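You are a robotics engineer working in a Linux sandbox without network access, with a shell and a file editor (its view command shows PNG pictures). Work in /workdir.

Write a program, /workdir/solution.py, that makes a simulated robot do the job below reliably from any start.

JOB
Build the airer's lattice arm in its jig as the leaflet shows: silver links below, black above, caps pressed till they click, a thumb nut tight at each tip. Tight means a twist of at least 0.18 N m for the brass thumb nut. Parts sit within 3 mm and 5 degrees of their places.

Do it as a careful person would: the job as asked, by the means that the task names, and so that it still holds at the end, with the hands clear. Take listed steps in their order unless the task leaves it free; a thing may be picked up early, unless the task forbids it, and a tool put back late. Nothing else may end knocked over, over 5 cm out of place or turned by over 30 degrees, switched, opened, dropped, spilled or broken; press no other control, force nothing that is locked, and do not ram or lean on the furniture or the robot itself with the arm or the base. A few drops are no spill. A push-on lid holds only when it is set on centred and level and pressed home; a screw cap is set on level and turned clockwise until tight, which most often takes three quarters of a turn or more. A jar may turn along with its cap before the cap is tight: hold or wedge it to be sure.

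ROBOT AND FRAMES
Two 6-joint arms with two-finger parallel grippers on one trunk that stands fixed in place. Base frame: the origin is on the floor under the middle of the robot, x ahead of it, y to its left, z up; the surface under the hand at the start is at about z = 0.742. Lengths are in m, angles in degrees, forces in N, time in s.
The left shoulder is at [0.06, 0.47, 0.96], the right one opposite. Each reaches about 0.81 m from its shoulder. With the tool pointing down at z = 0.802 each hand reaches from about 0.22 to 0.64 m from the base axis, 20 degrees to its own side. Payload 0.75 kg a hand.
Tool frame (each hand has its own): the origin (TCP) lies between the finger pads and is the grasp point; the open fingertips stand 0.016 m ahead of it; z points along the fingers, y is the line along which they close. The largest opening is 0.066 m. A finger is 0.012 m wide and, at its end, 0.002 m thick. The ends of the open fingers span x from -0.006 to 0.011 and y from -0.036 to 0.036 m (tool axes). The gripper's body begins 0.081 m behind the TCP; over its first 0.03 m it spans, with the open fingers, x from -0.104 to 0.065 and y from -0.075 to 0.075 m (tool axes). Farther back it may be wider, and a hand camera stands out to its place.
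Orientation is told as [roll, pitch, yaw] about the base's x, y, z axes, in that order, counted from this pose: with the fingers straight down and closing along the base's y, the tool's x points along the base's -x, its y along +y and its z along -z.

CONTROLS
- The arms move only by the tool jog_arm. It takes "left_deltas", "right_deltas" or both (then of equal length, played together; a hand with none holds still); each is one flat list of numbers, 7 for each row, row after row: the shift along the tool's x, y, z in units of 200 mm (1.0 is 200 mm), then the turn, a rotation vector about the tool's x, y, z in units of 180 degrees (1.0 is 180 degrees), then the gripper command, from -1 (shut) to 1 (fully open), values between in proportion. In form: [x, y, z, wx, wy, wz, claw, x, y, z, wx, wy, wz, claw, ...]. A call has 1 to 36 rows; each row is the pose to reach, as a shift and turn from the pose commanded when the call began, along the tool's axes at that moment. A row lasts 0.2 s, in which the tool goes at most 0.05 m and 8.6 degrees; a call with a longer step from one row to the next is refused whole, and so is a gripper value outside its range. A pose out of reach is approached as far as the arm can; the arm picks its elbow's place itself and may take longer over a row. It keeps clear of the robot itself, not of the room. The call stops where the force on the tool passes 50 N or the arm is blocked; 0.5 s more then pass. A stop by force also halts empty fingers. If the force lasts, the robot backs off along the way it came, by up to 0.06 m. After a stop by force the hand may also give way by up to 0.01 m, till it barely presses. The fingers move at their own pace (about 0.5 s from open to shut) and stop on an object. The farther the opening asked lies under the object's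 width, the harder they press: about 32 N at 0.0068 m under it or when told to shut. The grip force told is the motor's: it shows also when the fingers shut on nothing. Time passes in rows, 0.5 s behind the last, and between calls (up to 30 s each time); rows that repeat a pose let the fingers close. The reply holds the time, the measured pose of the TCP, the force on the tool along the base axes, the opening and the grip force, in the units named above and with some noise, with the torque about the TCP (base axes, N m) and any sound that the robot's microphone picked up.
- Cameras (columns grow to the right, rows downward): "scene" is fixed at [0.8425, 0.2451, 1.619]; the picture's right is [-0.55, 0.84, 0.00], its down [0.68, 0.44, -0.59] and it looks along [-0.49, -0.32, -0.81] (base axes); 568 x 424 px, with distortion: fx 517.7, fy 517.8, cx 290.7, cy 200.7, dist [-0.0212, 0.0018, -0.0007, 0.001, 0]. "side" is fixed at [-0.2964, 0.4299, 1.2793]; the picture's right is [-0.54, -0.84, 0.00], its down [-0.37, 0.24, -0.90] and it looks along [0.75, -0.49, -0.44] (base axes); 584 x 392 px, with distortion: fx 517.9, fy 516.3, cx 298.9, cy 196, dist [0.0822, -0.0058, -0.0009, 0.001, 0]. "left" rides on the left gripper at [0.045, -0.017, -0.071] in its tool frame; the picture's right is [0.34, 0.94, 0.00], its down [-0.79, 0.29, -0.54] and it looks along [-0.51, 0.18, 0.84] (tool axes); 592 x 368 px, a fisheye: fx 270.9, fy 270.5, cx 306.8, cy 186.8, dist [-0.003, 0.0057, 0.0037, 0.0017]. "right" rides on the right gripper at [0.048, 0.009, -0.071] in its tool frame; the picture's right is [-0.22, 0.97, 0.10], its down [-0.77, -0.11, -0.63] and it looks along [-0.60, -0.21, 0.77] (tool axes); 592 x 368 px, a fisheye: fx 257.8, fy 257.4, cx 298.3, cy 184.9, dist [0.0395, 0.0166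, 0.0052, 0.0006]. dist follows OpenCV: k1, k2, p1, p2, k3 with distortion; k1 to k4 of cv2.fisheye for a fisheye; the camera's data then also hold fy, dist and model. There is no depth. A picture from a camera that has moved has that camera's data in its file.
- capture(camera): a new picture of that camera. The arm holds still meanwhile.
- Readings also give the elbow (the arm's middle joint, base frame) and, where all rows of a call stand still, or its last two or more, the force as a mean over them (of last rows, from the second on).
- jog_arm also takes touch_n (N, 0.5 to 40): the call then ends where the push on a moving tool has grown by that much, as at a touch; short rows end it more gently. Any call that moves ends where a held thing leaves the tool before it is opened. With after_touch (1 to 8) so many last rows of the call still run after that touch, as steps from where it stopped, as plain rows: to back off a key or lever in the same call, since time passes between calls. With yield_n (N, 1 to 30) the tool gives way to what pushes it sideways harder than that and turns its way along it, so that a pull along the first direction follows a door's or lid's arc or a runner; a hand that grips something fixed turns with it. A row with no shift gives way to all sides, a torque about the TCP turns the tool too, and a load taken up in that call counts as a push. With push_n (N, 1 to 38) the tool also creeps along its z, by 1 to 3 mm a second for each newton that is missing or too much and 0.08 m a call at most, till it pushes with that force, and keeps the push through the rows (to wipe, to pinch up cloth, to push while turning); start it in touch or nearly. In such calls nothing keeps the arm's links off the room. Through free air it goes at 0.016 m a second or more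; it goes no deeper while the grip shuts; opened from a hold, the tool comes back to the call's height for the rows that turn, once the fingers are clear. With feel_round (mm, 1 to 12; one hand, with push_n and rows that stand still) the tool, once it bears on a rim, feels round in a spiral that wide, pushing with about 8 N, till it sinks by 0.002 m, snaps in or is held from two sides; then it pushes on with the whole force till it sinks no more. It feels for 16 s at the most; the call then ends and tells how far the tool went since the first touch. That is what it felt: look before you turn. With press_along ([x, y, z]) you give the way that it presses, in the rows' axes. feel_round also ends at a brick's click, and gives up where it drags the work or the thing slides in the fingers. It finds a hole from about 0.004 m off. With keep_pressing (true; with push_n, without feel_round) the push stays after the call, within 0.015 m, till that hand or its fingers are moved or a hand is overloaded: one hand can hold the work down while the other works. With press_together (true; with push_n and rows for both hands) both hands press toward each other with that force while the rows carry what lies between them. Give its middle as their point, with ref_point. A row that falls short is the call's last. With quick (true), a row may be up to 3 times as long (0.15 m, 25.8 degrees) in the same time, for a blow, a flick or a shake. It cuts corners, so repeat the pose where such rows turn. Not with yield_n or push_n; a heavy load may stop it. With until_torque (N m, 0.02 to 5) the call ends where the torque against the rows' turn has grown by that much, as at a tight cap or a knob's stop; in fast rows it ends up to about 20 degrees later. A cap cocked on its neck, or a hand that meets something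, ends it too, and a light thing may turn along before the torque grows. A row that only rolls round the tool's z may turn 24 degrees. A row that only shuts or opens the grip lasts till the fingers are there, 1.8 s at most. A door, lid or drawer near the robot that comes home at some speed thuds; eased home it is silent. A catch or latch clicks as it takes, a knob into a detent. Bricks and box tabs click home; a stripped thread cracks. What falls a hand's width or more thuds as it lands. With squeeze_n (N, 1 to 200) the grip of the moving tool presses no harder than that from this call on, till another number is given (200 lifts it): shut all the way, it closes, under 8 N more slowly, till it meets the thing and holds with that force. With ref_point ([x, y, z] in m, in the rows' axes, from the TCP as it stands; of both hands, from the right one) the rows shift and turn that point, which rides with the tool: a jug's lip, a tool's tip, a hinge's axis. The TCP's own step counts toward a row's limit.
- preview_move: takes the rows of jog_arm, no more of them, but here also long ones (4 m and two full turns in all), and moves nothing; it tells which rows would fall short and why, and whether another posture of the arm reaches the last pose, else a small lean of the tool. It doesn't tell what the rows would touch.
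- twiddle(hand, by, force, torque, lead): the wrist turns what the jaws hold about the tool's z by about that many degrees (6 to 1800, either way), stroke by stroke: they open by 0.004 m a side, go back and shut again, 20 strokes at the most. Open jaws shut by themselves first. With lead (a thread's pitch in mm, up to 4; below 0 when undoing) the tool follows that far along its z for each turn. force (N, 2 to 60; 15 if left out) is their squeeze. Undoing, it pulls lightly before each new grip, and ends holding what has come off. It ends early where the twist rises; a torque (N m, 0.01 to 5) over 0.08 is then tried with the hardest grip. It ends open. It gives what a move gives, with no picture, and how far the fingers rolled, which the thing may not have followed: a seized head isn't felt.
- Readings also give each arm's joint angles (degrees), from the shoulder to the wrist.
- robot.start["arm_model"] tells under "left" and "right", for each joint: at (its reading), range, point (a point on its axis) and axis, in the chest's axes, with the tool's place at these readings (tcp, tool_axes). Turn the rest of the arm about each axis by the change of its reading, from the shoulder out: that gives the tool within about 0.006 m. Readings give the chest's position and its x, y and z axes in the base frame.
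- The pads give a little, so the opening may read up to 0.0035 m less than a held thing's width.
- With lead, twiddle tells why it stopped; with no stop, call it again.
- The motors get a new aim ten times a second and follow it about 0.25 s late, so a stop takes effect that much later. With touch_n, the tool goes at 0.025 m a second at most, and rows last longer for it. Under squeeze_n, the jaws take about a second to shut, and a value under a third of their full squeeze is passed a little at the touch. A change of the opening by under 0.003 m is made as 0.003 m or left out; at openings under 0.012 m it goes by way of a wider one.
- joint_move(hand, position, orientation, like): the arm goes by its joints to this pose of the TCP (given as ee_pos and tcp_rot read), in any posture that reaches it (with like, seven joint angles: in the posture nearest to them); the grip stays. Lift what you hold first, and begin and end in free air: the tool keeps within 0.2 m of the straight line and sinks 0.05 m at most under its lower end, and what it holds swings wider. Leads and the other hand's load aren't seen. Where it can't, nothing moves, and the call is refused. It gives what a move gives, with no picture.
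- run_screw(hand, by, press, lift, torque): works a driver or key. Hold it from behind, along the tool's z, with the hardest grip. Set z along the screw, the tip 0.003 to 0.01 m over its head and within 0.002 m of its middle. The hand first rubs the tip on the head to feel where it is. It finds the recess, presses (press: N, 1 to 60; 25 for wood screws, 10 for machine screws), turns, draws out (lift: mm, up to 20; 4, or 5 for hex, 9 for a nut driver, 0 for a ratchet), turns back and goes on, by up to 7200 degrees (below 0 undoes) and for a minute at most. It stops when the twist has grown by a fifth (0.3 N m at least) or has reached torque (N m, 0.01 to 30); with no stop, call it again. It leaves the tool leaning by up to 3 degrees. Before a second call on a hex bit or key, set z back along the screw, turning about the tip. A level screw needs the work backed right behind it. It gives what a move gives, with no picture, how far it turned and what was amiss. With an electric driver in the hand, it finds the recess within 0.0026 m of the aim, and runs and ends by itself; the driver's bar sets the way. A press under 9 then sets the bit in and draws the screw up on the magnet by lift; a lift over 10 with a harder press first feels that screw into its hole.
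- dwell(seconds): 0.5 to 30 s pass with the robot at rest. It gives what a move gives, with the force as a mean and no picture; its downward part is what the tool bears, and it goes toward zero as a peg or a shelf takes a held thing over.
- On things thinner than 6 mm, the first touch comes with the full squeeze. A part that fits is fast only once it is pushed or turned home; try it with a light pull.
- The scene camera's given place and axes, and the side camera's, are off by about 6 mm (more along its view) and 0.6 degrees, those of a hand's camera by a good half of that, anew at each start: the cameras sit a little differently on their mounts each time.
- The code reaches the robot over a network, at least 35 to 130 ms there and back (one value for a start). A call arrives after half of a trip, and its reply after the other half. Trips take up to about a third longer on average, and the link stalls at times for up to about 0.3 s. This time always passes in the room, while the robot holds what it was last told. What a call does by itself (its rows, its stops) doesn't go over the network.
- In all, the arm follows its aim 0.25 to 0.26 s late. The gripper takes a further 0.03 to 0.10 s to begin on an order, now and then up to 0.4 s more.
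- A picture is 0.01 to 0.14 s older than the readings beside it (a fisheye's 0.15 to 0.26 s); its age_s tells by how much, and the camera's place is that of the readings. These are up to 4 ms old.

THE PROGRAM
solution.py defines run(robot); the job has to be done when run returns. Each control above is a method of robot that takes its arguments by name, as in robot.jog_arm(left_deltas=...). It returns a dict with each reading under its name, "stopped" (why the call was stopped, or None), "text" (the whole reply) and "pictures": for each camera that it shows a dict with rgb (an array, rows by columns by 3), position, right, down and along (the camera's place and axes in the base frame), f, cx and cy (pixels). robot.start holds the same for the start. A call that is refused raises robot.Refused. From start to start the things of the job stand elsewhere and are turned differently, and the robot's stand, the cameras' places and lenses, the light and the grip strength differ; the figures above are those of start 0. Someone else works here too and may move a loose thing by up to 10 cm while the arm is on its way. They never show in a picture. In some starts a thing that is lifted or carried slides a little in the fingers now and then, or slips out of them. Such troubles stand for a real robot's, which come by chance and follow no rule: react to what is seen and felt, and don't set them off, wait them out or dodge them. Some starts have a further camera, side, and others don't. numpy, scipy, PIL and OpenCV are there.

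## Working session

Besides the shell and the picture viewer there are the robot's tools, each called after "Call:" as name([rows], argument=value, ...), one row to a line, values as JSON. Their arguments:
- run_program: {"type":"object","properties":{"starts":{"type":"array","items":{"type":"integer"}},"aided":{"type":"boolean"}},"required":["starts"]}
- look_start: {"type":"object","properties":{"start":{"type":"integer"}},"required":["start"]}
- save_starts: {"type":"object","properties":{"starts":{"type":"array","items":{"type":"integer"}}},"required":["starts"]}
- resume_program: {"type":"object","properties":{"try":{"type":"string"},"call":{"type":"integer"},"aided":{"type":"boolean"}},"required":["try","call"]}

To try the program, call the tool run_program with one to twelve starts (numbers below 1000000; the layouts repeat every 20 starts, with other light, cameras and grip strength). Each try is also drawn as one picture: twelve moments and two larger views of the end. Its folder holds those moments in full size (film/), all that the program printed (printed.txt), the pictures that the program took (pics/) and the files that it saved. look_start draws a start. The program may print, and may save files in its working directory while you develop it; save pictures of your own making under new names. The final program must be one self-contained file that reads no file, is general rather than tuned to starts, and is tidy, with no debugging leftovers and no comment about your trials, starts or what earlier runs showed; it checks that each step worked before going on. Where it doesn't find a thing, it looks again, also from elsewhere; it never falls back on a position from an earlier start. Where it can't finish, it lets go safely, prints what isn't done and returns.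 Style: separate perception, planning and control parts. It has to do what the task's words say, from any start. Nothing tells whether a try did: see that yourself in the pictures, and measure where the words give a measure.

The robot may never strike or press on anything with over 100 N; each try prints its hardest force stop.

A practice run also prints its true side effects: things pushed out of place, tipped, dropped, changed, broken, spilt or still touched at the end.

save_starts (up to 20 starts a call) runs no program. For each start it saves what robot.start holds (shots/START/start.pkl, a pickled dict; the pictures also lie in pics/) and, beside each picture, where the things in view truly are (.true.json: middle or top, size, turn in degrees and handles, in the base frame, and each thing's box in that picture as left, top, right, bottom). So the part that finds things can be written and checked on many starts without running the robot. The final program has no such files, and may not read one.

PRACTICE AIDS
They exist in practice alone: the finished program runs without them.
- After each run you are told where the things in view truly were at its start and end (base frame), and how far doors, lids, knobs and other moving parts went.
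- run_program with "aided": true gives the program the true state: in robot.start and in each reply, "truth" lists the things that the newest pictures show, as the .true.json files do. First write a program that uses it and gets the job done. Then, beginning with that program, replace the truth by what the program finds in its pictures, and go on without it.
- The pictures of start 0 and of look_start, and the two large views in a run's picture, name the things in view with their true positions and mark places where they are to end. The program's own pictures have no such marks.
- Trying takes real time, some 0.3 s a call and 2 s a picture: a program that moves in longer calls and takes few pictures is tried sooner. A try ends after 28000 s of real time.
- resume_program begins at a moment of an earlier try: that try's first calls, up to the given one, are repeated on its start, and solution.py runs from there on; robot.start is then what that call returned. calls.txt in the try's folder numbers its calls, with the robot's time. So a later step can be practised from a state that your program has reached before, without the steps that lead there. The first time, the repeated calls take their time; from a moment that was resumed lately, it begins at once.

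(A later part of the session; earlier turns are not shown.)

```bash
cd /workdir && cat src/24_things.py
```

```text
# =============================================================================
# Perception: the board and the things on it
# =============================================================================

class Board:
    """The wooden board under the jig, with the rails of its two racks."""

    USUAL = np.array([-0.165, 0.113, 0.4])
    THICKNESS = 11.8 * MM
    RAIL_HEIGHT = 14 * MM

    def __init__(self, views, jig):
        self.jig, self.top = jig, JIG.ground * jig.scale
        self.table, self.rack = self.top - self.THICKNESS, self.top + self.RAIL_HEIGHT
        chosen = [(view, view.shows(self._edges(self.USUAL).points)) for view in views]
        fit = Fit(lambda x: [(view.picture, self._edges(self.USUAL + x)[shown].placed(view.into))
                             for view, shown in chosen if shown.any()], [8 * MM] * 3, (14, 6, 2))
        self.near, self.far, self.half = self.USUAL + fit.x
        self.rails = [Prism((0.85 * self.near, y), (0.36 * self.far, y), 3 * MM, self.top, self.rack)
                      for y in self.half * np.array([-0.816, -0.713, 0.713, 0.816])]

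    def _edges(self, sizes):
        near, far, half = sizes
        corners = np.c_[[far, near, near, far, far], [half, half, -half, -half, half], [self.top] * 5]
        return Edges.join([Edges.line(a, b, np.cross(unit(b - a), UP), -BLUE, 40)
                           for a, b in zip(corners, corners[1:])])

    def beyond(self, points):
        """How far points lie outside the board's edge."""
        x, y = points[..., 0], points[..., 1]
        return np.max([self.near - x, x - self.far, abs(y) - self.half], 0)

    def beyond_jig(self, points):
        return np.max(abs(points[..., :2]) - JIG.half[:2] * self.jig.scale, -1)

    def level(self, points, margin=0):
        """The height of the jig's plate, the board or the table under the points."""
        return np.select([self.beyond_jig(points) < margin, self.beyond(points) < margin], [0.0, self.top], self.table)

    def wood(self, view):
        """How the bare board looks in a view."""
        points = grid(np.arange(self.near, self.far, 0.008), np.arange(-self.half, self.half, 0.008), [self.top])
        points = points[(self.beyond_jig(points) > 0) & view.shows(points)]
        return np.median(view.looks(points), 0) if len(points) > 20 else qualities(np.array([135, 108, 73]))

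    def likeness(self, shape, view):
        """A picture of how much the view's colours are the shape's; hidden parts are undecided."""
        like = shape.likeness(qualities(view.picture.rgb), self.wood(view))
        return np.float32(np.where(view.picture.usable, like, UNDECIDED))


UNDECIDED = 0.4


class Sighting:
    """A thing's pose fitted to views, starting from a guess and its doubt along the given axes."""

    def __init__(self, guess, views, others, doubt, reaches=((8, 4), (3, 2)), axes=None):
        frame = Pose(guess.middle, axes)

        def pose(x):
            return frame @ Pose().nudged(x) @ frame.inverse() @ guess.pose

        self.thing, self.step = guess, np.zeros(6)
        self.count, self.share, self.last_share = 0, 0, 1
        for stage in reaches:
            seen = [(view, view.edges_of(self.thing, others)) for view in views]
            last = len(seen[-1][1])
            seen = [(view, edges) for view, edges in seen if len(edges)]
            if not seen:
                return
            fit = Fit(lambda x: [(view.picture, edges.placed(view.into @ pose(x), guess.scale))
                                 for view, edges in seen], doubt, stage, self.step)
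            self.thing, self.step = Thing(guess.shape, pose(fit.x), guess.scale, [view for view, _ in seen]), fit.x
        self.count, self.share = fit.count, fit.share
        if last > 12:
            self.last_share = fit.agrees[-last:].mean()

    @property
    def score(self):
        return self.count * self.share ** 2


def glimpses(shape, view, board, level):
    """Scores and rough poses at which a view shows the shape's colour and size, the best first."""
    cell, scale = 2 * MM, board.jig.scale
    xs, ys = np.arange(-0.26, 0.14, cell), np.arange(-0.48, 0.48, cell)
    points = grid(xs, ys, [level + shape.height * scale / 2]).reshape(len(xs), len(ys), 3)
    like = sample(board.likeness(shape, view), view.pixels(points)) - UNDECIDED
    like *= unit(view.camera.p - points)[..., 2] > 0.55
    reach = int((shape.joints[-1, 0] + shape.radius) * scale / cell) + 5
    offsets = grid(*[np.arange(-reach, reach + 1) * cell] * 2).reshape(2 * reach + 1, -1, 2)
    yaws = np.arange(0, 180 if shape.is_link else 1, 3) * DEG
    scores = []
    for yaw in yaws:
        beyond = Thing(shape, Pose(R=rot_z(yaw)), scale).distance(offsets)
        inside, around = (np.float32(mask / mask.sum()) for mask in (beyond < -MM, abs(beyond - 5 * MM) < 3 * MM))
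        scores.append(cv2.filter2D(like, -1, inside) - cv2.filter2D(np.maximum(like, 0), -1, around) * 0.8)
    scores, turns = np.max(scores, 0), yaws[np.argmax(scores, 0)]
    while scores.max() > 0.25:
        best = np.unravel_index(scores.argmax(), scores.shape)
        thing = Thing(shape, Pose(np.r_[points[best][:2], level], rot_z(turns[best])), scale, [view])
        yield scores.max(), thing
        scores[thing.distance(points) < 6 * MM] = 0


def along_sight(thing, level):
    """The thing on another level, where it looks the same in its first view."""
    ray = thing.middle - thing.views[0].camera.p
    return thing.at(thing.pose.shifted(ray * (level - thing.pose.p[2]) / ray[2]))


def on_its_colour(guess, views, board):
    """The thing moved, mainly along the first view's sight, to where all views show its colour."""
    maps = [cv2.GaussianBlur(board.likeness(guess.shape, view), (0, 0), 2) for view in views]
    covariance = np.diag(spread(3, 3, 7 if guess.shape.is_link else 0.1, 3) ** 2)
    ray = unit(guess.middle - views[0].camera.p)
    covariance[:3, :3] += np.outer(ray, ray) * (15 * MM) ** 2
    step = seek(lambda points, _: sum(sample(like, view.pixels(points)).sum(-1) for like, view in zip(maps, views)),
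                guess.core(), guess.middle, covariance)
    moved = guess.at(guess.pose.shifted(step[:3])).turned(rot(step[3:]))
    unrolled = rot_z(moved.pose.yaw) @ rot_y(-np.arcsin(moved.pose.R[2, 0]) * guess.shape.is_link)
    return moved.turned(unrolled @ moved.pose.R.T)


def stud_evidence(link, view):
    """How much brassier the top of the stud is than that of the pin."""
    tops = link.point([np.r_[pin.a, pin.high - depth * MM] for pin in link.shape.pins for depth in (1, 3, 5)])
    pin, stud = (view.looks(tops) @ BRASS).reshape(2, 3).mean(1)
    return (stud - pin) * view.shows(tops).all()


def bore_evidence(cap, view):
    """Positive if the end that faces the camera is the cap's foot and has a bore, or its top and has none."""
    facing = unit(view.camera.p - cap.middle) @ cap.pose.R[:, 2]
    centre = cap.shape.height * UP * (facing > 0)
    inner, ring = (cap.point(Edges.arc(centre, radius * MM, LIGHT, 12).points) for radius in (1, 4.8))
    darkness = np.median(view.looks(ring) @ LIGHT) - np.min(view.looks(inner) @ LIGHT)
    return -facing * np.clip(darkness - 0.3, -0.3, 0.3) * (abs(facing) > 0.25 and view.shows(inner).all())


def right_way_round(thing):
    """The thing turned end over end if its views tell so."""
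    if thing.shape.has_stud and sum(stud_evidence(thing, view) for view in thing.views) < 0:
        return thing.turned(rot(np.pi * thing.pose.R[:, 2]))
    if (thing.shape is CAP and sum(bore_evidence(thing, view) for view in thing.views) < 0
            or thing.shape is NUT and thing.pose.tilt > 90 * DEG):
        return thing.turned(rot(np.pi * thing.pose.R[:, 1]))
    return thing


def pinched(thing, tool):
    """The thing in the tool's frame once the fingers have centred it and lined it up."""
    pose = tool.inverse() @ thing.pose
    point = pose.inverse()(Fingers.PAD) * [thing.shape.is_link, 0, 0] + thing.shape.height * thing.scale / 2 * UP
    across = pose.R[:, 1] * np.sign(pose.R[1, 1])
    lined_up = rot(np.cross(across, (0, 1, 0))) @ pose.R
    return thing.at(Pose(pose(point) * [1, 0, 1], lined_up) @ Pose(-point))


def in_hand(held, view):
    """The held thing in the tool's frame as a view shows it; it may have slid between the pads."""
    tool = view.tool
    guess = held.at(tool @ held.pose)
    kept = Sighting(guess, [view], (), spread(0.3, 0.05, 0.05, 0.3), ((2.5, 2),))
    slide = np.r_[np.array([3, 0.2, 3]) * MM, np.array([0.1, 6, 0.2]) * DEG]
    slid = Sighting(guess, [view], (), slide, ((12, 6), (4, 2)), axes=tool.R)
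    dbg('track', kept.count, round(kept.share, 2), kept.step[:3] @ tool.R * 1e3, '| slid', slid.count, round(slid.share, 2), slid.step[:3] * 1e3, slid.step[3:] / DEG, 'SLID' * bool(slid.score > 1.6 * kept.score))
    best = slid if slid.score > 1.6 * kept.score else kept
    return held.at(tool.inverse() @ best.thing.pose)


class Bench:
    """What is known of the kit: which things lie loose, and which sit in the arm."""

    KIT = {LONG_SILVER: 2, SHORT_SILVER: 2, LONG_BLACK: 2, SHORT_BLACK: 2, CAP: 8, NUT: 2}

    def __init__(self, board):
        self.board, self.loose, self.fitted = board, [], []

    @property
    def things(self):
        return self.loose + self.fitted

    def others(self, thing):
        return [other for other in self.things if other is not thing]

    def missing(self, shape):
        return self.KIT[shape] - sum(thing.shape is shape for thing in self.things)

    def is_buried(self, thing):
        cores = np.concatenate([other.core() for other in self.things])
        return np.any((thing.distance(cores) < 0) & (thing.local(cores)[:, 2] > thing.shape.height))

    def forget(self, thing):
        self.loose, self.fitted = ([other for other in group if other is not thing]
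                                   for group in (self.loose, self.fitted))

    def leads(self, shape, view):
        """Where a view shows the shape's colour apart from the known things."""
        return glimpses(shape, view.without(self.things), self.board,
                        self.board.rack if shape.is_link else self.board.top)

    def colour_share(self, thing, view):
        """How much of the thing's colour a view shows in its place."""
        like = self.board.likeness(thing.shape, view.without(self.others(thing)))
        return sample(like, view.pixels(thing.core())).mean()

    def note_level_things(self, shape, views):
        """Notes the things that the first view shows lying level on the rack, the board or the table."""
        for score, lead in itertools.islice(self.leads(shape, views[0]), self.missing(shape)):
            guesses = [lead] if shape.is_link else [
                guess for guess in (lead, along_sight(lead, self.board.table))
                if abs(self.board.level(guess.middle + grid([-3 * MM, 3 * MM], [0], [0])) - guess.bottom).min() < MM]
            sightings = [Sighting(guess, views, self.things, spread(4, 1 if shape.is_link else 0.4, 0.1, 4))
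                         for guess in guesses]
            best = max(sightings, key=lambda sighting: sighting.score, default=None)
            dbg('lead', shape.name, ps(lead.pose), round(score, 2), [(s.count, round(s.share, 2), len(s.thing.views), ps(s.thing.pose)) for s in sightings])
            if best and best.share > 0.78 and best.count > 15 and self.colour_share(best.thing, views[0]) > 0.6:
                self.loose.append(right_way_round(best.thing))

    def identify(self, guess, views):
        """Notes the thing near the guess, however it lies, if close views show it."""
        shape, known = guess.shape, self.things
        rough = on_its_colour(guess, [view.without(known) for view in views], self.board)
        if shape.is_link:
            sightings = [Sighting(start, views, known, spread(2, 3, 3, 2) * [1, 1, 1, 3, 1, 1], axes=start.pose.R)
                         for start in (guess, rough)]
        else:
            turns = grid([0], [0]), grid(np.arange(0, 360, 40), [50]), grid(np.arange(0, 180, 30), [90])
            sightings = [Sighting(rough.turned(rot_z(azimuth) @ rot_y(tilt)), views, known, spread(2, 2, 12, 12),
                                  ((5, 3), (3,), (2,))) for azimuth, tilt in np.concatenate(turns) * DEG]
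        best = max(sightings, key=lambda sighting: sighting.score)
        level = self._levelled(best.thing, views)
        dbg('identify', shape.name, [(s.count, round(s.share, 2), ps(s.thing.pose)) for s in (sightings[0], best, level)])
        best = level if level.score > (0.85 if shape.is_link else 0.7) * best.score else best
        colour = np.mean([self.colour_share(best.thing, view) for view in views])
        dbg('  colour', round(colour, 2), ps(right_way_round(best.thing).pose))
        if best.share > 0.5 and best.count > 30 and colour > 0.45:
            self.loose.append(right_way_round(best.thing))

    def _levelled(self, thing, views):
        """A sighting of the thing as lying level, and on the ground if that is near."""
        level = thing.turned(rot_z(thing.pose.yaw) @ thing.pose.R.T)
        drop = level.bottom - self.board.level(level.middle)
        grounded = abs(drop) < 3 * MM
        return Sighting(level.at(level.pose.raised(-drop * grounded)), views, self.things,
                        spread(1, 0.4 if grounded else 2, 0.1, 1), ((3, 2),))

    def confirm(self, thing, view, least_share):
        """Whether a new view shows the thing where it was; if so, its pose is made finer."""
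        sighting = Sighting(thing, thing.views + [view], self.others(thing), spread(1, 0.3, 0.2, 1), ((4, 2), (2,)))
        dbg('confirm', thing.shape.name, sighting.count, round(sighting.share, 2), round(sighting.last_share, 2), sighting.step[:3] * 1e3, sighting.step[3:] / DEG)
        if sighting.last_share < least_share or right_way_round(sighting.thing) is not sighting.thing:
            return False
        thing.pose, thing.views = sighting.thing.pose, sighting.thing.views
        return True

    def seated(self, goal, views):
        """The link in its seat as the views show it, or None if they don't."""
        free = Sighting(goal, views, self.things, spread(1.5, 1.5, 1, 1.5))
        level = Sighting(goal, views, self.things, spread(1.5, 0.1, 0.05, 1.5))
        dbg('SEATED', *[(s.count, round(s.share, 2), round(s.last_share, 2), s.step[:3] * 1e3, s.step[3:] / DEG) for s in (free, level)])
        if free.share > 0.55 and free.thing.sits_in(goal) and right_way_round(level.thing) is level.thing:
            return level.thing
        return None

    def review(self, view):
        """Forgets the things that a view should show and doesn't."""
        for thing in self.things:
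            in_view = unit(view.camera.p - thing.middle)[2] > 0.55 and view.shows(thing.core()).any()
            if in_view and self.colour_share(thing, view) < 0.2:
                dbg('GONE', thing.shape.name, ps(thing.pose), thing in self.fitted)
                self.forget(thing)
```

```bash
cd /workdir && cat src/30_plan.py
```

```text
# =============================================================================
# Planning
# =============================================================================

CRUISE = 52 * MM

# The leaflet's steps: each thing and the crossings that it is to sit on.
LEAFLET = [*zip([LONG_SILVER, LONG_SILVER, SHORT_SILVER, SHORT_SILVER], SILVER_SEATS),
           *zip([LONG_BLACK, LONG_BLACK, SHORT_BLACK, SHORT_BLACK], BLACK_SEATS),
           *((CAP, (pivot,)) for pivot in sorted(PIVOTS, key=lambda pivot: (-pivot[1], -pivot[0]))),
           *((NUT, (tip,)) for tip in TIPS)]


def pointing(position, heading, lean):
    """The tool with its fingers down, their tips leaning toward the heading and its camera behind."""
    return Pose(position, rot_z(heading) @ rot_y(np.pi - lean))


def mirrored(side, x, y, z, heading, lean):
    """A pose that is given for the left hand, with angles in degrees, for either hand."""
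    sign = 1 if side == "left" else -1
    return pointing((x, sign * y, z), sign * heading * DEG, lean * DEG)


def pinch(point, heading, lean, depth):
    """The tool with the point between its pads and its fingertips' lowest corner depth below that."""
    behind = (depth - (Fingers.FRONT - Fingers.PAD[0]) * np.sin(lean)) / np.cos(lean)
    return pointing(point, heading, lean) @ Pose((-Fingers.PAD[0], 0, behind - Fingers.END))


def above(tool, way=UP):
    """The tool drawn up till its fingertips clear all that is on the bench."""
    return tool.shifted(way * max(0, CRUISE - tool(Fingers.END * UP)[2]) / way[2])


def off_ground(tool, opening, board):
    """The tool raised as far as its fingertips would be in the ground."""
    tips = tool(Fingers.outline(opening))
    return tool.raised(max(0, np.max(board.level(tips) + 0.3 * MM - tips[:, 2])))


def seat(shape, crossings, bench):
    """The thing as it is to sit in the arm, on the joints of the links that are there already."""
    scale = bench.board.jig.scale
    places = []
    for crossing in crossings:
        below = [joint for link in bench.fitted for joint in link.joints
                 if norm((joint - node(crossing) * scale)[:2]) < 5 * MM]
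        places.append(np.mean(below or [node(crossing) * scale], 0)[:2])
    height = JIG.seat
    if not isinstance(shape, SilverLink):
        height += SilverLink.washer_top + (0 if shape.is_link else BlackLink.height)
    yaw = np.arctan2(*(places[-1] - places[0])[::-1])
    return Thing(shape, Pose(np.r_[np.mean(places, 0), height * scale], rot_z(yaw)), scale)


class Obstacles:
    """All that stands on the bench, for telling how much room there is."""

    def __init__(self, board, things):
        self.board = board
        solids = board.rails + [solid for thing in [board.jig, *things] for solid in thing.solids()]
        self.a, self.b, self.radius, self.high = (np.array([getattr(solid, name) for solid in solids])
                                                  for name in ("a", "b", "radius", "high"))

    def room(self, points):
        """The least distance of the points from any solid."""
        beside = segment_distance(points[:, None, :2], self.a, self.b) - self.radius
        return np.maximum(beside, points[:, None, 2] - self.high).min()

    def entry(self, goal):
        """How far above a goal a thing has to be lined up with it."""
        under = goal.distance((self.a + self.b) / 2) < 0
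        return np.max(self.high[under] - goal.bottom, initial=4 * MM)


# A hand takes a thing and sets it down.  The grip is the tool's pose in the
# thing's frame; start and goal are the thing before and after.
Move = namedtuple("Move", "cost side grip thing start goal")
NO_MOVE = Move(np.inf, None, None, None, None, None)


def cheapest(moves):
    return sorted((move for move in moves if move.cost < np.inf), key=lambda move: move.cost)


class Planner:
    """Chooses things, hands and grips."""

    LEANS = np.arange(0, 36, 5) * DEG
    SWINGS = np.arange(-30, 41, 10) * DEG
    FAIR_COST = 9

    def __init__(self, calibration):
        self.calibration = calibration

    @staticmethod
    def opening(thing):
        return thing.width + 10 * MM

    def strain(self, side, tool):
        """How awkward a pose is for an arm; infinite if it can't work there."""
        _, _, elbow, twist, pitch, roll = abs(self.calibration.joints(side, tool.raised(0.03))) / DEG
        if elbow < 36 or twist > 100 or not 15 < pitch < 105 or roll > 165:
            return np.inf
        return (max(0, 65 - elbow) / 15) ** 2 + (roll / 130) ** 2 + (twist / 60) ** 2

    def lookout(self, point, side):
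        """The hand and pose for a look at all that is near a point."""
        poses = [(hand, pointing(np.r_[point[:2], 0.15], heading, -10 * DEG) @ Pose((0.02, 0, 0)))
                 for hand in SIDES for heading in np.arange(-120, 121, 30) * DEG]
        poses += [(hand, mirrored(hand, -0.08, abs(point[1]), 0.16, 0, 0)) for hand in SIDES]
        return min(poses, key=lambda pose: min(99, self.strain(*pose)) + (pose[0] != side)
                   + 40 * norm((pose[1].p - point)[:2]))

    def viewpoint(self, thing, side, taken):
        """The hand and pose for a close look at a thing: first from above, then from other sides."""
        point, distance = thing.middle, 0.085 if thing.shape.is_link else 0.06
        options = []
        for hand, heading, lean in itertools.product(SIDES, np.arange(0, 360, 20) * DEG, self.LEANS[::2]):
            tool = pointing(point, heading, lean) @ Pose((-0.008, 0, -distance))
            tool = above(tool, -tool.R[:, 2])
            ray = unit(point - tool(self.calibration.mounts[hand].p))
            gain = min((min(0.8, norm(ray - unit(point - view.camera.p))) for view in taken), default=-norm(ray + UP))
            end_on = abs(ray @ thing.pose.R[:, 0]) * thing.shape.is_link
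            options.append((self.strain(hand, tool) + (hand != side) - 8 * gain + 5 * end_on, hand, tool))
        cost, hand, tool = min(options, key=lambda option: option[0])
        return (hand, tool) if cost < np.inf else None

    def grips(self, side, thing):
        """The ways to take a thing, as a cost and the tool's pose in the thing's frame."""
        shape, scale = thing.shape, thing.scale
        middle = shape.height * scale / 2
        if shape is NUT:
            return [(0, pinch(middle * UP, 0, 0, middle - 3.5 * MM))]
        if shape is CAP:
            return [((lean / (15 * DEG)) ** 2, pinch(middle * UP, 0, lean, middle - 2.5 * MM)) for lean in self.LEANS]
        grips, end = [], shape.joints[-1, 0] * scale
        for inset, heading, lean in grid(np.arange(15, 61, 5) * MM, [0, np.pi][:1 + shape.has_stud], self.LEANS):
            point = ((inset * scale - end) * np.cos(heading), 0, middle)
            grip = pinch(point, heading, lean, middle + 3 * MM + 3 * MM * np.sin(lean))
            near_end = grip.inverse()([(-(end + 11 * MM) * np.cos(heading), 0, middle)])
            cost = (lean / (20 * DEG)) ** 2 + ((inset - 37 * MM) / (15 * MM)) ** 2
            grips.append((cost + 4 * (not self.calibration.in_sight(side, near_end)), grip))
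        return grips

    def crowding(self, tool, thing, obstacles):
        """A cost for the want of room for a hand at a thing.  At a link, the ground may lift the hand a little."""
        fingers, body = tool(Fingers.outline(self.opening(thing))), tool(Fingers.BODY) - 10 * MM * UP
        points = np.r_[fingers, body]
        over_ground = np.min(points[:, 2] - obstacles.board.level(points, 2.5 * MM)) + 6.5 * MM * thing.shape.is_link
        room = min(obstacles.room(points), 3 * over_ground + 3 * MM)
        return (max(0, 4 * MM - room) / (1.5 * MM)) ** 2

    def stance(self, side, grip, options, obstacles):
        """The best of several poses of a thing for a hand to hold it in, and its cost."""
        best = np.inf, None
        strains = [self.strain(side, option.pose @ grip) for option in options]
        for index in np.argsort(strains):
            if strains[index] >= best[0]:
                break
            cost = strains[index] + self.crowding(options[index].pose @ grip, options[index], obstacles)
            if cost < best[0]:
                best = cost, options[index]
        return best

    def holds(self, thing, obstacles):
        """All the ways in which a hand can hold a thing where it is, the best first."""
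        moves, alikes = [], thing.alikes()
        for side in SIDES:
            for cost, grip in self.grips(side, thing):
                more, start = self.stance(side, grip, alikes, obstacles)
                moves.append(Move(cost + more, side, grip, thing, start, start))
        return cheapest(moves)

    def transfer(self, holds, goals, obstacles):
        """The best move with one of the holds to one of the goals."""
        best = NO_MOVE
        for hold in holds:
            if hold.cost < best.cost:
                more, goal = self.stance(hold.side, hold.grip, goals, obstacles)
                if hold.cost + more < best.cost:
                    best = hold._replace(cost=hold.cost + more, goal=goal)
        return best

    def free_spots(self, thing, obstacles, count):
        """Level places with room for the thing where both arms reach well, the best first."""
        board, base = obstacles.board, self.calibration.base()
        yaws = np.arange(0, 360, 15) * DEG if thing.shape.is_link else [0]
        spots = grid(np.arange(board.near, 0.03, 0.008), np.arange(-0.2, 0.2, 0.012), yaws)
        rim = thing.shape.body.rim(GREY, 6 * MM).points * thing.scale
        rims = np.array([Pose((x, y, board.top), rot_z(yaw))(rim) for x, y, yaw in spots])
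        from_jig = board.beyond_jig(rims)
        from_step = np.minimum(-board.beyond(rims).max(1) / 2, np.maximum(from_jig.min(1), -from_jig.max(1)))
        level = from_step > (3 if thing.shape.is_link else 12) * MM
        spots, rims = spots[level], rims[level]
        room = np.array([obstacles.room(points) for points in rims])
        reach = np.max([norm(spots[:, :2] - base(arm.shoulder)[:2]) for arm in self.calibration.arms.values()], 0)
        crowding = (np.maximum(0, 14 * MM - room) / (4 * MM)) ** 2
        rank = crowding + np.maximum(0, reach - 0.56) / 0.03 + np.random.default_rng(0).random(len(spots))
        for index in [index for index in np.argsort(rank) if room[index] > 3 * MM][:count]:
            x, y, yaw = spots[index]
            height = board.level(spots[index]) - thing.shape.foot * thing.scale
            yield crowding[index], thing.at(Pose((x, y, height), rot_z(yaw)))

    def relay(self, holds, goal, obstacles):
        """The best move to a free spot from which a hand can take the thing on to the goal."""
        onward, best = self.holds(goal, obstacles)[:40], NO_MOVE
        for cost, spot in self.free_spots(goal, obstacles, 80):
            cost += self.transfer(onward, spot.alikes(), obstacles).cost
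            if cost < best.cost:
                first = self.transfer(holds[:40], spot.alikes(), obstacles)
                if cost + first.cost < best.cost:
                    best = first._replace(cost=cost + first.cost)
        return best

    def swings(self, thing, obstacles):
        """Holds across a toppled cap or nut, each with a swing of the hand that turns it toward upright.

        A thing that stands on its head can only be brought onto its side in one go.
        """
        on_head = thing.pose.tilt > 135 * DEG
        headings = np.arctan2(*thing.pose.R[1::-1, 2]) + np.arange(0, 360, 30 if on_head else 180) * DEG
        for side, heading, lean in itertools.product(SIDES, headings, self.SWINGS):
            tool = pointing(thing.middle, heading, lean) @ Pose(-Fingers.PAD)
            grip = thing.pose.inverse() @ tool
            cost = self.stance(side, grip, [thing], obstacles)[0] + (lean / (40 * DEG)) ** 2
            for last in self.SWINGS:
                turned = thing.turned(pointing(UP, 0, last).R @ tool.R.T)
                left = turned.pose.tilt - on_head * np.pi / 2
                yield Move(cost + (left / (10 * DEG)) ** 2 + (last / (40 * DEG)) ** 2, side, grip, thing, thing, turned)

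    def righting(self, thing, obstacles):
        """The best move that sets a toppled cap or nut down nearer to upright."""
        best = NO_MOVE
        swings = cheapest(self.swings(thing, obstacles))[:16]
        for (cost, spot), swing in itertools.product(self.free_spots(thing, obstacles, 24), swings):
            if cost + swing.cost < best.cost:
                shift = np.r_[(spot.middle - swing.goal.middle)[:2], spot.bottom - swing.goal.bottom]
                goal = swing.goal.at(swing.goal.pose.shifted(shift))
                may_roll = goal.pose.tilt > 45 * DEG
                goals = [goal.turned(rot_z(heading * DEG)) for heading in range(0, 360, 180 if may_roll else 20)]
                move = self.transfer([swing._replace(cost=cost + swing.cost)], goals, obstacles)
                best = min(best, move, key=lambda move: move.cost)
        return best

    def next_move(self, goal, bench):
        """The best move toward having a loose thing at the goal.

        Toppled caps and nuts are righted first, and caps are used from left to right.
        """
        things = sorted((thing for thing in bench.loose if thing.shape is goal.shape), key=lambda t: -t.middle[1])
        choices = []
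        for rank, thing in enumerate([thing for thing in things if thing.sits_in(goal)] or things):
            obstacles = Obstacles(bench.board, bench.others(thing))
            if thing.shape.is_link or thing.pose.tilt < 20 * DEG:
                extra = 1.5 * rank * (not goal.shape.is_link) + 20 * bench.is_buried(thing)
                choices.append(([hold._replace(cost=hold.cost + extra) for hold in self.holds(thing, obstacles)],
                                obstacles))
            elif (move := self.righting(thing, obstacles)).cost < np.inf:
                return move
        moves = cheapest(self.transfer(holds, goal.alikes(), obstacles) for holds, obstacles in choices)
        if not moves or moves[0].cost > self.FAIR_COST:
            relays = [self.relay(holds, goal, obstacles) for holds, obstacles in choices[:2]]
            moves = cheapest(moves + [relay._replace(cost=relay.cost + 5) for relay in relays])
        if not moves:
            raise Failed(f"no {goal.shape.name} was found within reach")
        return moves[0]
```

```bash
cd /workdir && cat src/40_control.py
```

```text
# =============================================================================
# Control
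# =============================================================================

class Interrupted(Failed):
    """A call ended before its last row."""


class Microphone:
    """Counts the caps that are heard to snap on, less those that pop off again."""

    def __init__(self):
        self.clicks = 0

    def listen(self, reply):
        sounds = " ".join(line for line in reply["text"].splitlines() if line.startswith("heard"))
        self.clicks += sounds.count("snap") - sounds.count("pop")
        return reply


class Friction:
    """How far a joint's command has to lie from where the joint is to come to rest."""

    FORWARD = np.array([0.13, -0.25, 0.05, 0.16, 0.2, 0.18]) * DEG
    BACKWARD = np.array([-0.13, -2.6, -0.75, -0.16, -0.2, -0.18]) * DEG
    SCATTER = np.array([0.07, 0.07, 0.17, 0.14, 0.16, 0.2]) * DEG

    def __init__(self, arm):
        self.arm = arm
        self.forward, self.backward = self.FORWARD.copy(), self.BACKWARD.copy()
        self.drift = np.zeros(6)

    def lead(self, q, ways):
        """The lead at posture q for joints that go forward (1) or backward (-1), or stay (0)."""
        _, points, axes = self.arm.frames(q)
        upper, fore, tool = np.cross([unit(points[2] - points[1]), axes[3], axes[5]], -UP)
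        sag = -DEG * np.array([0, (1.2 * upper + 0.8 * fore + 0.16 * tool) @ axes[1] - 1.6,
                               (1.2 * fore + 0.24 * tool) @ axes[2] - 1.08,
                               0.55 * tool @ axes[3], 0.45 * tool @ axes[4], 0])
        resting = np.maximum((self.forward + self.backward) / 2, self.forward - 0.6 * DEG)
        return sag + self.drift + np.select([ways > 0, ways < 0], [self.forward, self.backward], resting)

    def learn(self, before, after, aim, ways):
        """Takes in how the joints came to rest after a free move."""
        surplus = np.clip(aim - after - self.lead(after, ways), -0.5 * DEG, 0.5 * DEG)
        moved = (after - before) * ways > 0.06 * DEG
        surplus *= moved | (surplus * ways > 0)
        self.drift = 0.8 * self.drift + 0.3 * surplus
        self.forward += 0.1 * surplus * (ways > 0) + 0.01 * (self.FORWARD - self.forward)
        self.backward += 0.1 * surplus * (ways < 0) + 0.01 * (self.BACKWARD - self.backward)


class Hand:
    """Moves one hand to true poses, making up for the joints' friction and sag."""

    STIFFNESS = np.array([43, 265, 227, 78, 37, 10.4])

    def __init__(self, robot, side, calibration, microphone):
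        self.robot, self.side, self.calibration, self.microphone = robot, side, calibration, microphone
        self.arm = calibration.arms[side]
        self.friction = Friction(self.arm)
        self.claw = 1.0
        self.trim = Pose()
        self._read(robot.start)
        self.aim, self.aim_known = self.joints, False

    @property
    def pose(self):
        return self.trim @ self.calibration.tool(self.side, self.joints)

    def seen_at(self, pose):
        """Corrects the hand's pose, for moves nearby, by what its camera showed."""
        self.trim = pose @ self.calibration.tool(self.side, self.joints).inverse()

    def _posture(self, pose):
        return self.calibration.joints(self.side, self.trim.inverse() @ pose)

    def _rates(self, focus):
        return jacobian(lambda turns: (self.pose @ Pose(focus)).step_to(
            self.trim @ self.calibration.tool(self.side, self.joints + turns) @ Pose(focus)), np.zeros(6), [1e-5] * 6)[1]

    def _read(self, reply):
        self.joints = self.arm.read_joints(reply)
        self.opening = reply[self.side + "_gripper_width"]
        self.force = np.array(reply[self.side + "_force"])  # dbg
        self.twist = reply[self.side + "_moment"][2]
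        self.microphone.listen(reply)

    def _lose_aim(self):
        self.aim, self.aim_known = self.joints + self.friction.lead(self.joints, np.zeros(6)), False

    def _regain_aim(self):
        """Makes the commanded pose known again by an absolute move on the spot."""
        pose = self.arm.pose(self.aim)
        angles = Rotation.from_matrix(pose.R @ rot_y(np.pi)).as_euler("xyz", degrees=True)
        try:
            reply = self.robot.joint_move(hand=self.side, position=pose.p.tolist(), orientation=angles.tolist())
        except self.robot.Refused:
            return
        self._read(reply)
        self.aim_known = not reply["stopped"]

    def _play(self, aims, rest=0):
        """Commands these joint angles one after the other, then rests for some rows."""
        rows, last = [], self.aim
        for aim in aims:
            step = self.arm.pose(last).step_to(self.arm.pose(aim))
            count = int(max(norm(step[:3]) / 0.045, max(norm(step[3:]), *abs(aim - last)) / (8 * DEG))) + 1
            rows += list(np.linspace(last, aim, count + 1)[1:])
            last = aim
        rows += [last] * rest
        for first in range(0, len(rows), 36):
            start, deltas = self.arm.pose(self.aim).inverse(), []
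            for aim in rows[first:first + 36]:
                step = start @ self.arm.pose(aim)
                deltas += np.round(np.r_[step.p / 0.2, rotvec(step.R) / np.pi, self.claw], 8).tolist()
            reply = self.robot.jog_arm(**{self.side + "_deltas": deltas})
            self._read(reply)
            self.aim = aim
            if reply["stopped"] or "out of reach" in reply["text"]:
                self._lose_aim()
                raise Interrupted(f"the {self.side} hand was stopped: {reply['stopped'] or 'out of reach'}")

    def _follow(self, path, rest):
        """Takes the joints along a path of postures."""
        aims, last, ways = [], self.joints, np.zeros(6)
        turned_at = self.joints
        for q in path:
            new = np.where(abs(q - last) > 0.03 * DEG, np.sign(q - last), ways)
            turned_at = np.where(new != ways, last, turned_at)
            if not aims:
                aims.append(last + self.friction.lead(last, new))
            aims.append(q + self.friction.lead(q, new))
            last, ways = q, new
        self._play(aims, rest)
        self.friction.learn(turned_at, self.joints, self.aim, ways * (abs(last - turned_at) > 0.5 * DEG))

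    def travel(self, goal):
        """Goes through free air to a pose, turning about the vertical the way that the wrist allows."""
        if not self.aim_known:
            self._regain_aim()
        self.trim = Pose()
        start, turns = self.pose, self._posture(goal) - self.joints
        by_joints = turns[0] - turns[5]
        yaw = by_joints + wrap(Pose(R=goal.R @ start.R.T).yaw - by_joints)
        tilt = rotvec(rot_z(-yaw) @ goal.R @ start.R.T)
        count = int(max(norm(goal.p - start.p) / 0.025, np.hypot(yaw, norm(tilt)) / (5 * DEG))) + 2
        shares = (1 - np.cos(np.linspace(0, np.pi, count + 1)[1:])) / 2
        self._follow([self._posture(Pose(start.p + share * (goal.p - start.p),
                                         rot_z(share * yaw) @ rot(share * tilt) @ start.R))
                      for share in shares], rest=2)

    def glide(self, goal, focus=(0, 0, 0), pace=0.008, rest=1):
        """Moves to a pose so that the focus, a point of the tool, goes in a straight line."""
        start, end = self.pose @ Pose(focus), goal @ Pose(focus)
        step = start.step_to(end)
        count = int(max(norm(step[:3]) / pace, norm(step[3:]) / (4 * DEG))) + 1
        poses = (start.nudged(step * k / count) @ Pose(focus).inverse() for k in range(1, count + 1))
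        self._follow([self._posture(pose) for pose in poses], rest)

    def miss(self, goal, focus):
        """The shift of the focus and the turn that are left to a goal."""
        return (self.pose @ Pose(focus)).step_to(goal @ Pose(focus))

    def nudge(self, miss, focus, tolerance, free=True):
        """One small move, by those joints that make up most of the miss for the least scatter."""
        rates = self._rates(focus) / tolerance[:, None]
        wanted = miss / tolerance
        best, turns = np.inf, None
        for chosen in grid(*[[0, 1]] * 6)[1:]:
            part = rates * chosen
            trial = np.linalg.solve(part.T @ part + np.eye(6) / (4 * DEG) ** 2, part.T @ wanted)
            left = abs(part @ trial - wanted)
            cost = np.sum(left ** 2 + 10 * np.maximum(0, left - 0.7) ** 2) + np.sum((part * Friction.SCATTER) ** 2)
            if cost < best:
                best, turns = cost, trial
        before, ways = self.joints, np.sign(turns)
        self._play([before + turns + self.friction.lead(before, ways)])
        if free:
            self.friction.learn(before, self.joints, self.aim, ways)

    def settle(self, goal, focus, tolerance, tries=16):
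        """Nudges until the miss is within the tolerance, which widens slowly; tells if it got there."""
        for attempt in range(tries):
            miss = self.miss(goal, focus)
            share = miss / tolerance
            dbg('  settle',miss[:3]*1e3,miss[3:]/DEG)
            if max(norm(share[:2]), abs(share[2:]).max()) < 1 + 0.6 * attempt / tries:
                return True
            self.nudge(miss, focus, tolerance)
        return False

    def sink(self, goal, focus, tolerance, stride=2.5 * MM):
        """Goes down toward a goal in short steps until something bears the hand; tells the height left."""
        stalls, miss = 0, self.miss(goal, focus)
        while stalls < 3 and miss[2] < 1.5 * MM:
            before = miss[2]
            miss[2] = -stride * (1 + 0.7 * stalls)
            self.nudge(miss, focus, tolerance, free=False)
            miss = self.miss(goal, focus)
            dbg('  sink',miss[:3]*1e3,miss[3:]/DEG,self.force)
            stalls = stalls + 1 if miss[2] - before < 0.5 * MM else 0
        return -miss[2]

    def _bearing(self, q, force):
        """The command with which the hand, at posture q, presses down with a force."""
        torques = -self.arm.rates(q, Fingers.END * UP)[2]
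        ways = np.sign(torques) * (abs(torques) > 0.03)
        return q + self.friction.lead(q, ways) + force * torques / self.STIFFNESS

    def press(self, pose, force):
        """Presses down at the pose's place and the hand's present height."""
        self._play([self._bearing(self._posture(pose.raised(self.pose.p[2] - pose.p[2])), force)])

    def unwind(self):
        """Rolls the wrist anticlockwise, as far as it goes."""
        self._play([np.r_[self.aim[:5], -160 * DEG]])

    def wind(self, centre, lead, stride, torque):
        """Screws clockwise about an upright axis, as far as the wrist goes; tells if the torque was reached."""
        start, focus, angle, twists = self.pose, self.pose.inverse()(centre), 0, [0, 0, 0]
        while self.joints[5] < 140 * DEG:
            angle += stride if twists[-1] < 0.45 * torque else 5 * DEG
            screwed = Pose(centre, rot_z(-angle)).raised(-lead * angle / (2 * np.pi))
            self.glide(screwed @ start.shifted(-centre), focus, rest=0)
            twists.append(self.twist)
            dbg('  wind', round(angle / DEG), self.twist, round((self.aim - self.joints)[5] / DEG, 2), self.force, round(self.opening * 1e3, 1))
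            if self.twist > torque or min(twists[-4:]) > 0.75 * torque:
                return True
        return False

    def open_to(self, opening):
        self.claw = float(np.clip(2 * opening / HandCamera.FULL_OPENING - 1, -1, 1))
        self._play([self.aim], rest=2)

    def holds(self, thing):
        return self.claw == -1 and -5 * MM < self.opening - thing.width < 1.5 * MM


class Rig:
    """Both hands and their cameras.  One hand at a time is over the bench."""

    BENCH_LEVEL = 0.757

    def __init__(self, robot):
        self.robot, self.microphone, self.side = robot, Microphone(), None
        self.calibration = Calibration({side: ArmModel(side, robot.start) for side in SIDES})
        self.hands = {side: Hand(robot, side, self.calibration, self.microphone) for side in SIDES}
        self.cameras = {side: HandCamera(side, robot.start, self.calibration) for side in SIDES}

    @property
    def hand(self):
        return self.hands[self.side]

    def _capture(self, camera):
        return self.microphone.listen(self.robot.capture(camera=camera))["pictures"][camera]

    def _park(self, side):
        self.hands[side].travel(self.calibration.base() @ mirrored(side, 0.3, 0.36, 0.93, -20, 0))

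    def get_bearings(self):
        """Finds the jig roughly with the fixed cameras, once the hands are out of their way."""
        first = {side: (self.robot.start["pictures"][side], hand.joints, hand.opening)
                 for side, hand in self.hands.items()}
        for side in SIDES:
            self._park(side)
        cameras = [camera for camera in ("scene", "side") if camera in self.robot.start["pictures"]]
        for names in (cameras, cameras + list(SIDES)):
            pictures = [Picture(self._capture(name)) for name in names]
            rough = find_jig([View(picture, picture.told) for picture in pictures], self.BENCH_LEVEL)
            if rough:
                break
        else:
            raise Failed("the jig was not found")
        self.calibration.rough_jig = rough
        for side in SIDES:
            self.cameras[side].view(*first[side], things=())

    def use(self, side):
        """Parks the hand that is over the bench, unless it is this one."""
        if self.side not in (None, side):
            self._park(self.side)
        self.side = side

    def look(self, things=(), held=None):
        """A view from where the hand is."""
        view = self.cameras[self.side].view(self._capture(self.side), self.hand.joints, self.hand.opening, things, held)
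        self.hand.seen_at(view.tool)
        keep(self, view, things, held)  # dbg
        return view

    def look_from(self, side, tool, things=()):
        self.use(side)
        self.hand.travel(tool)
        return self.look(things)
```

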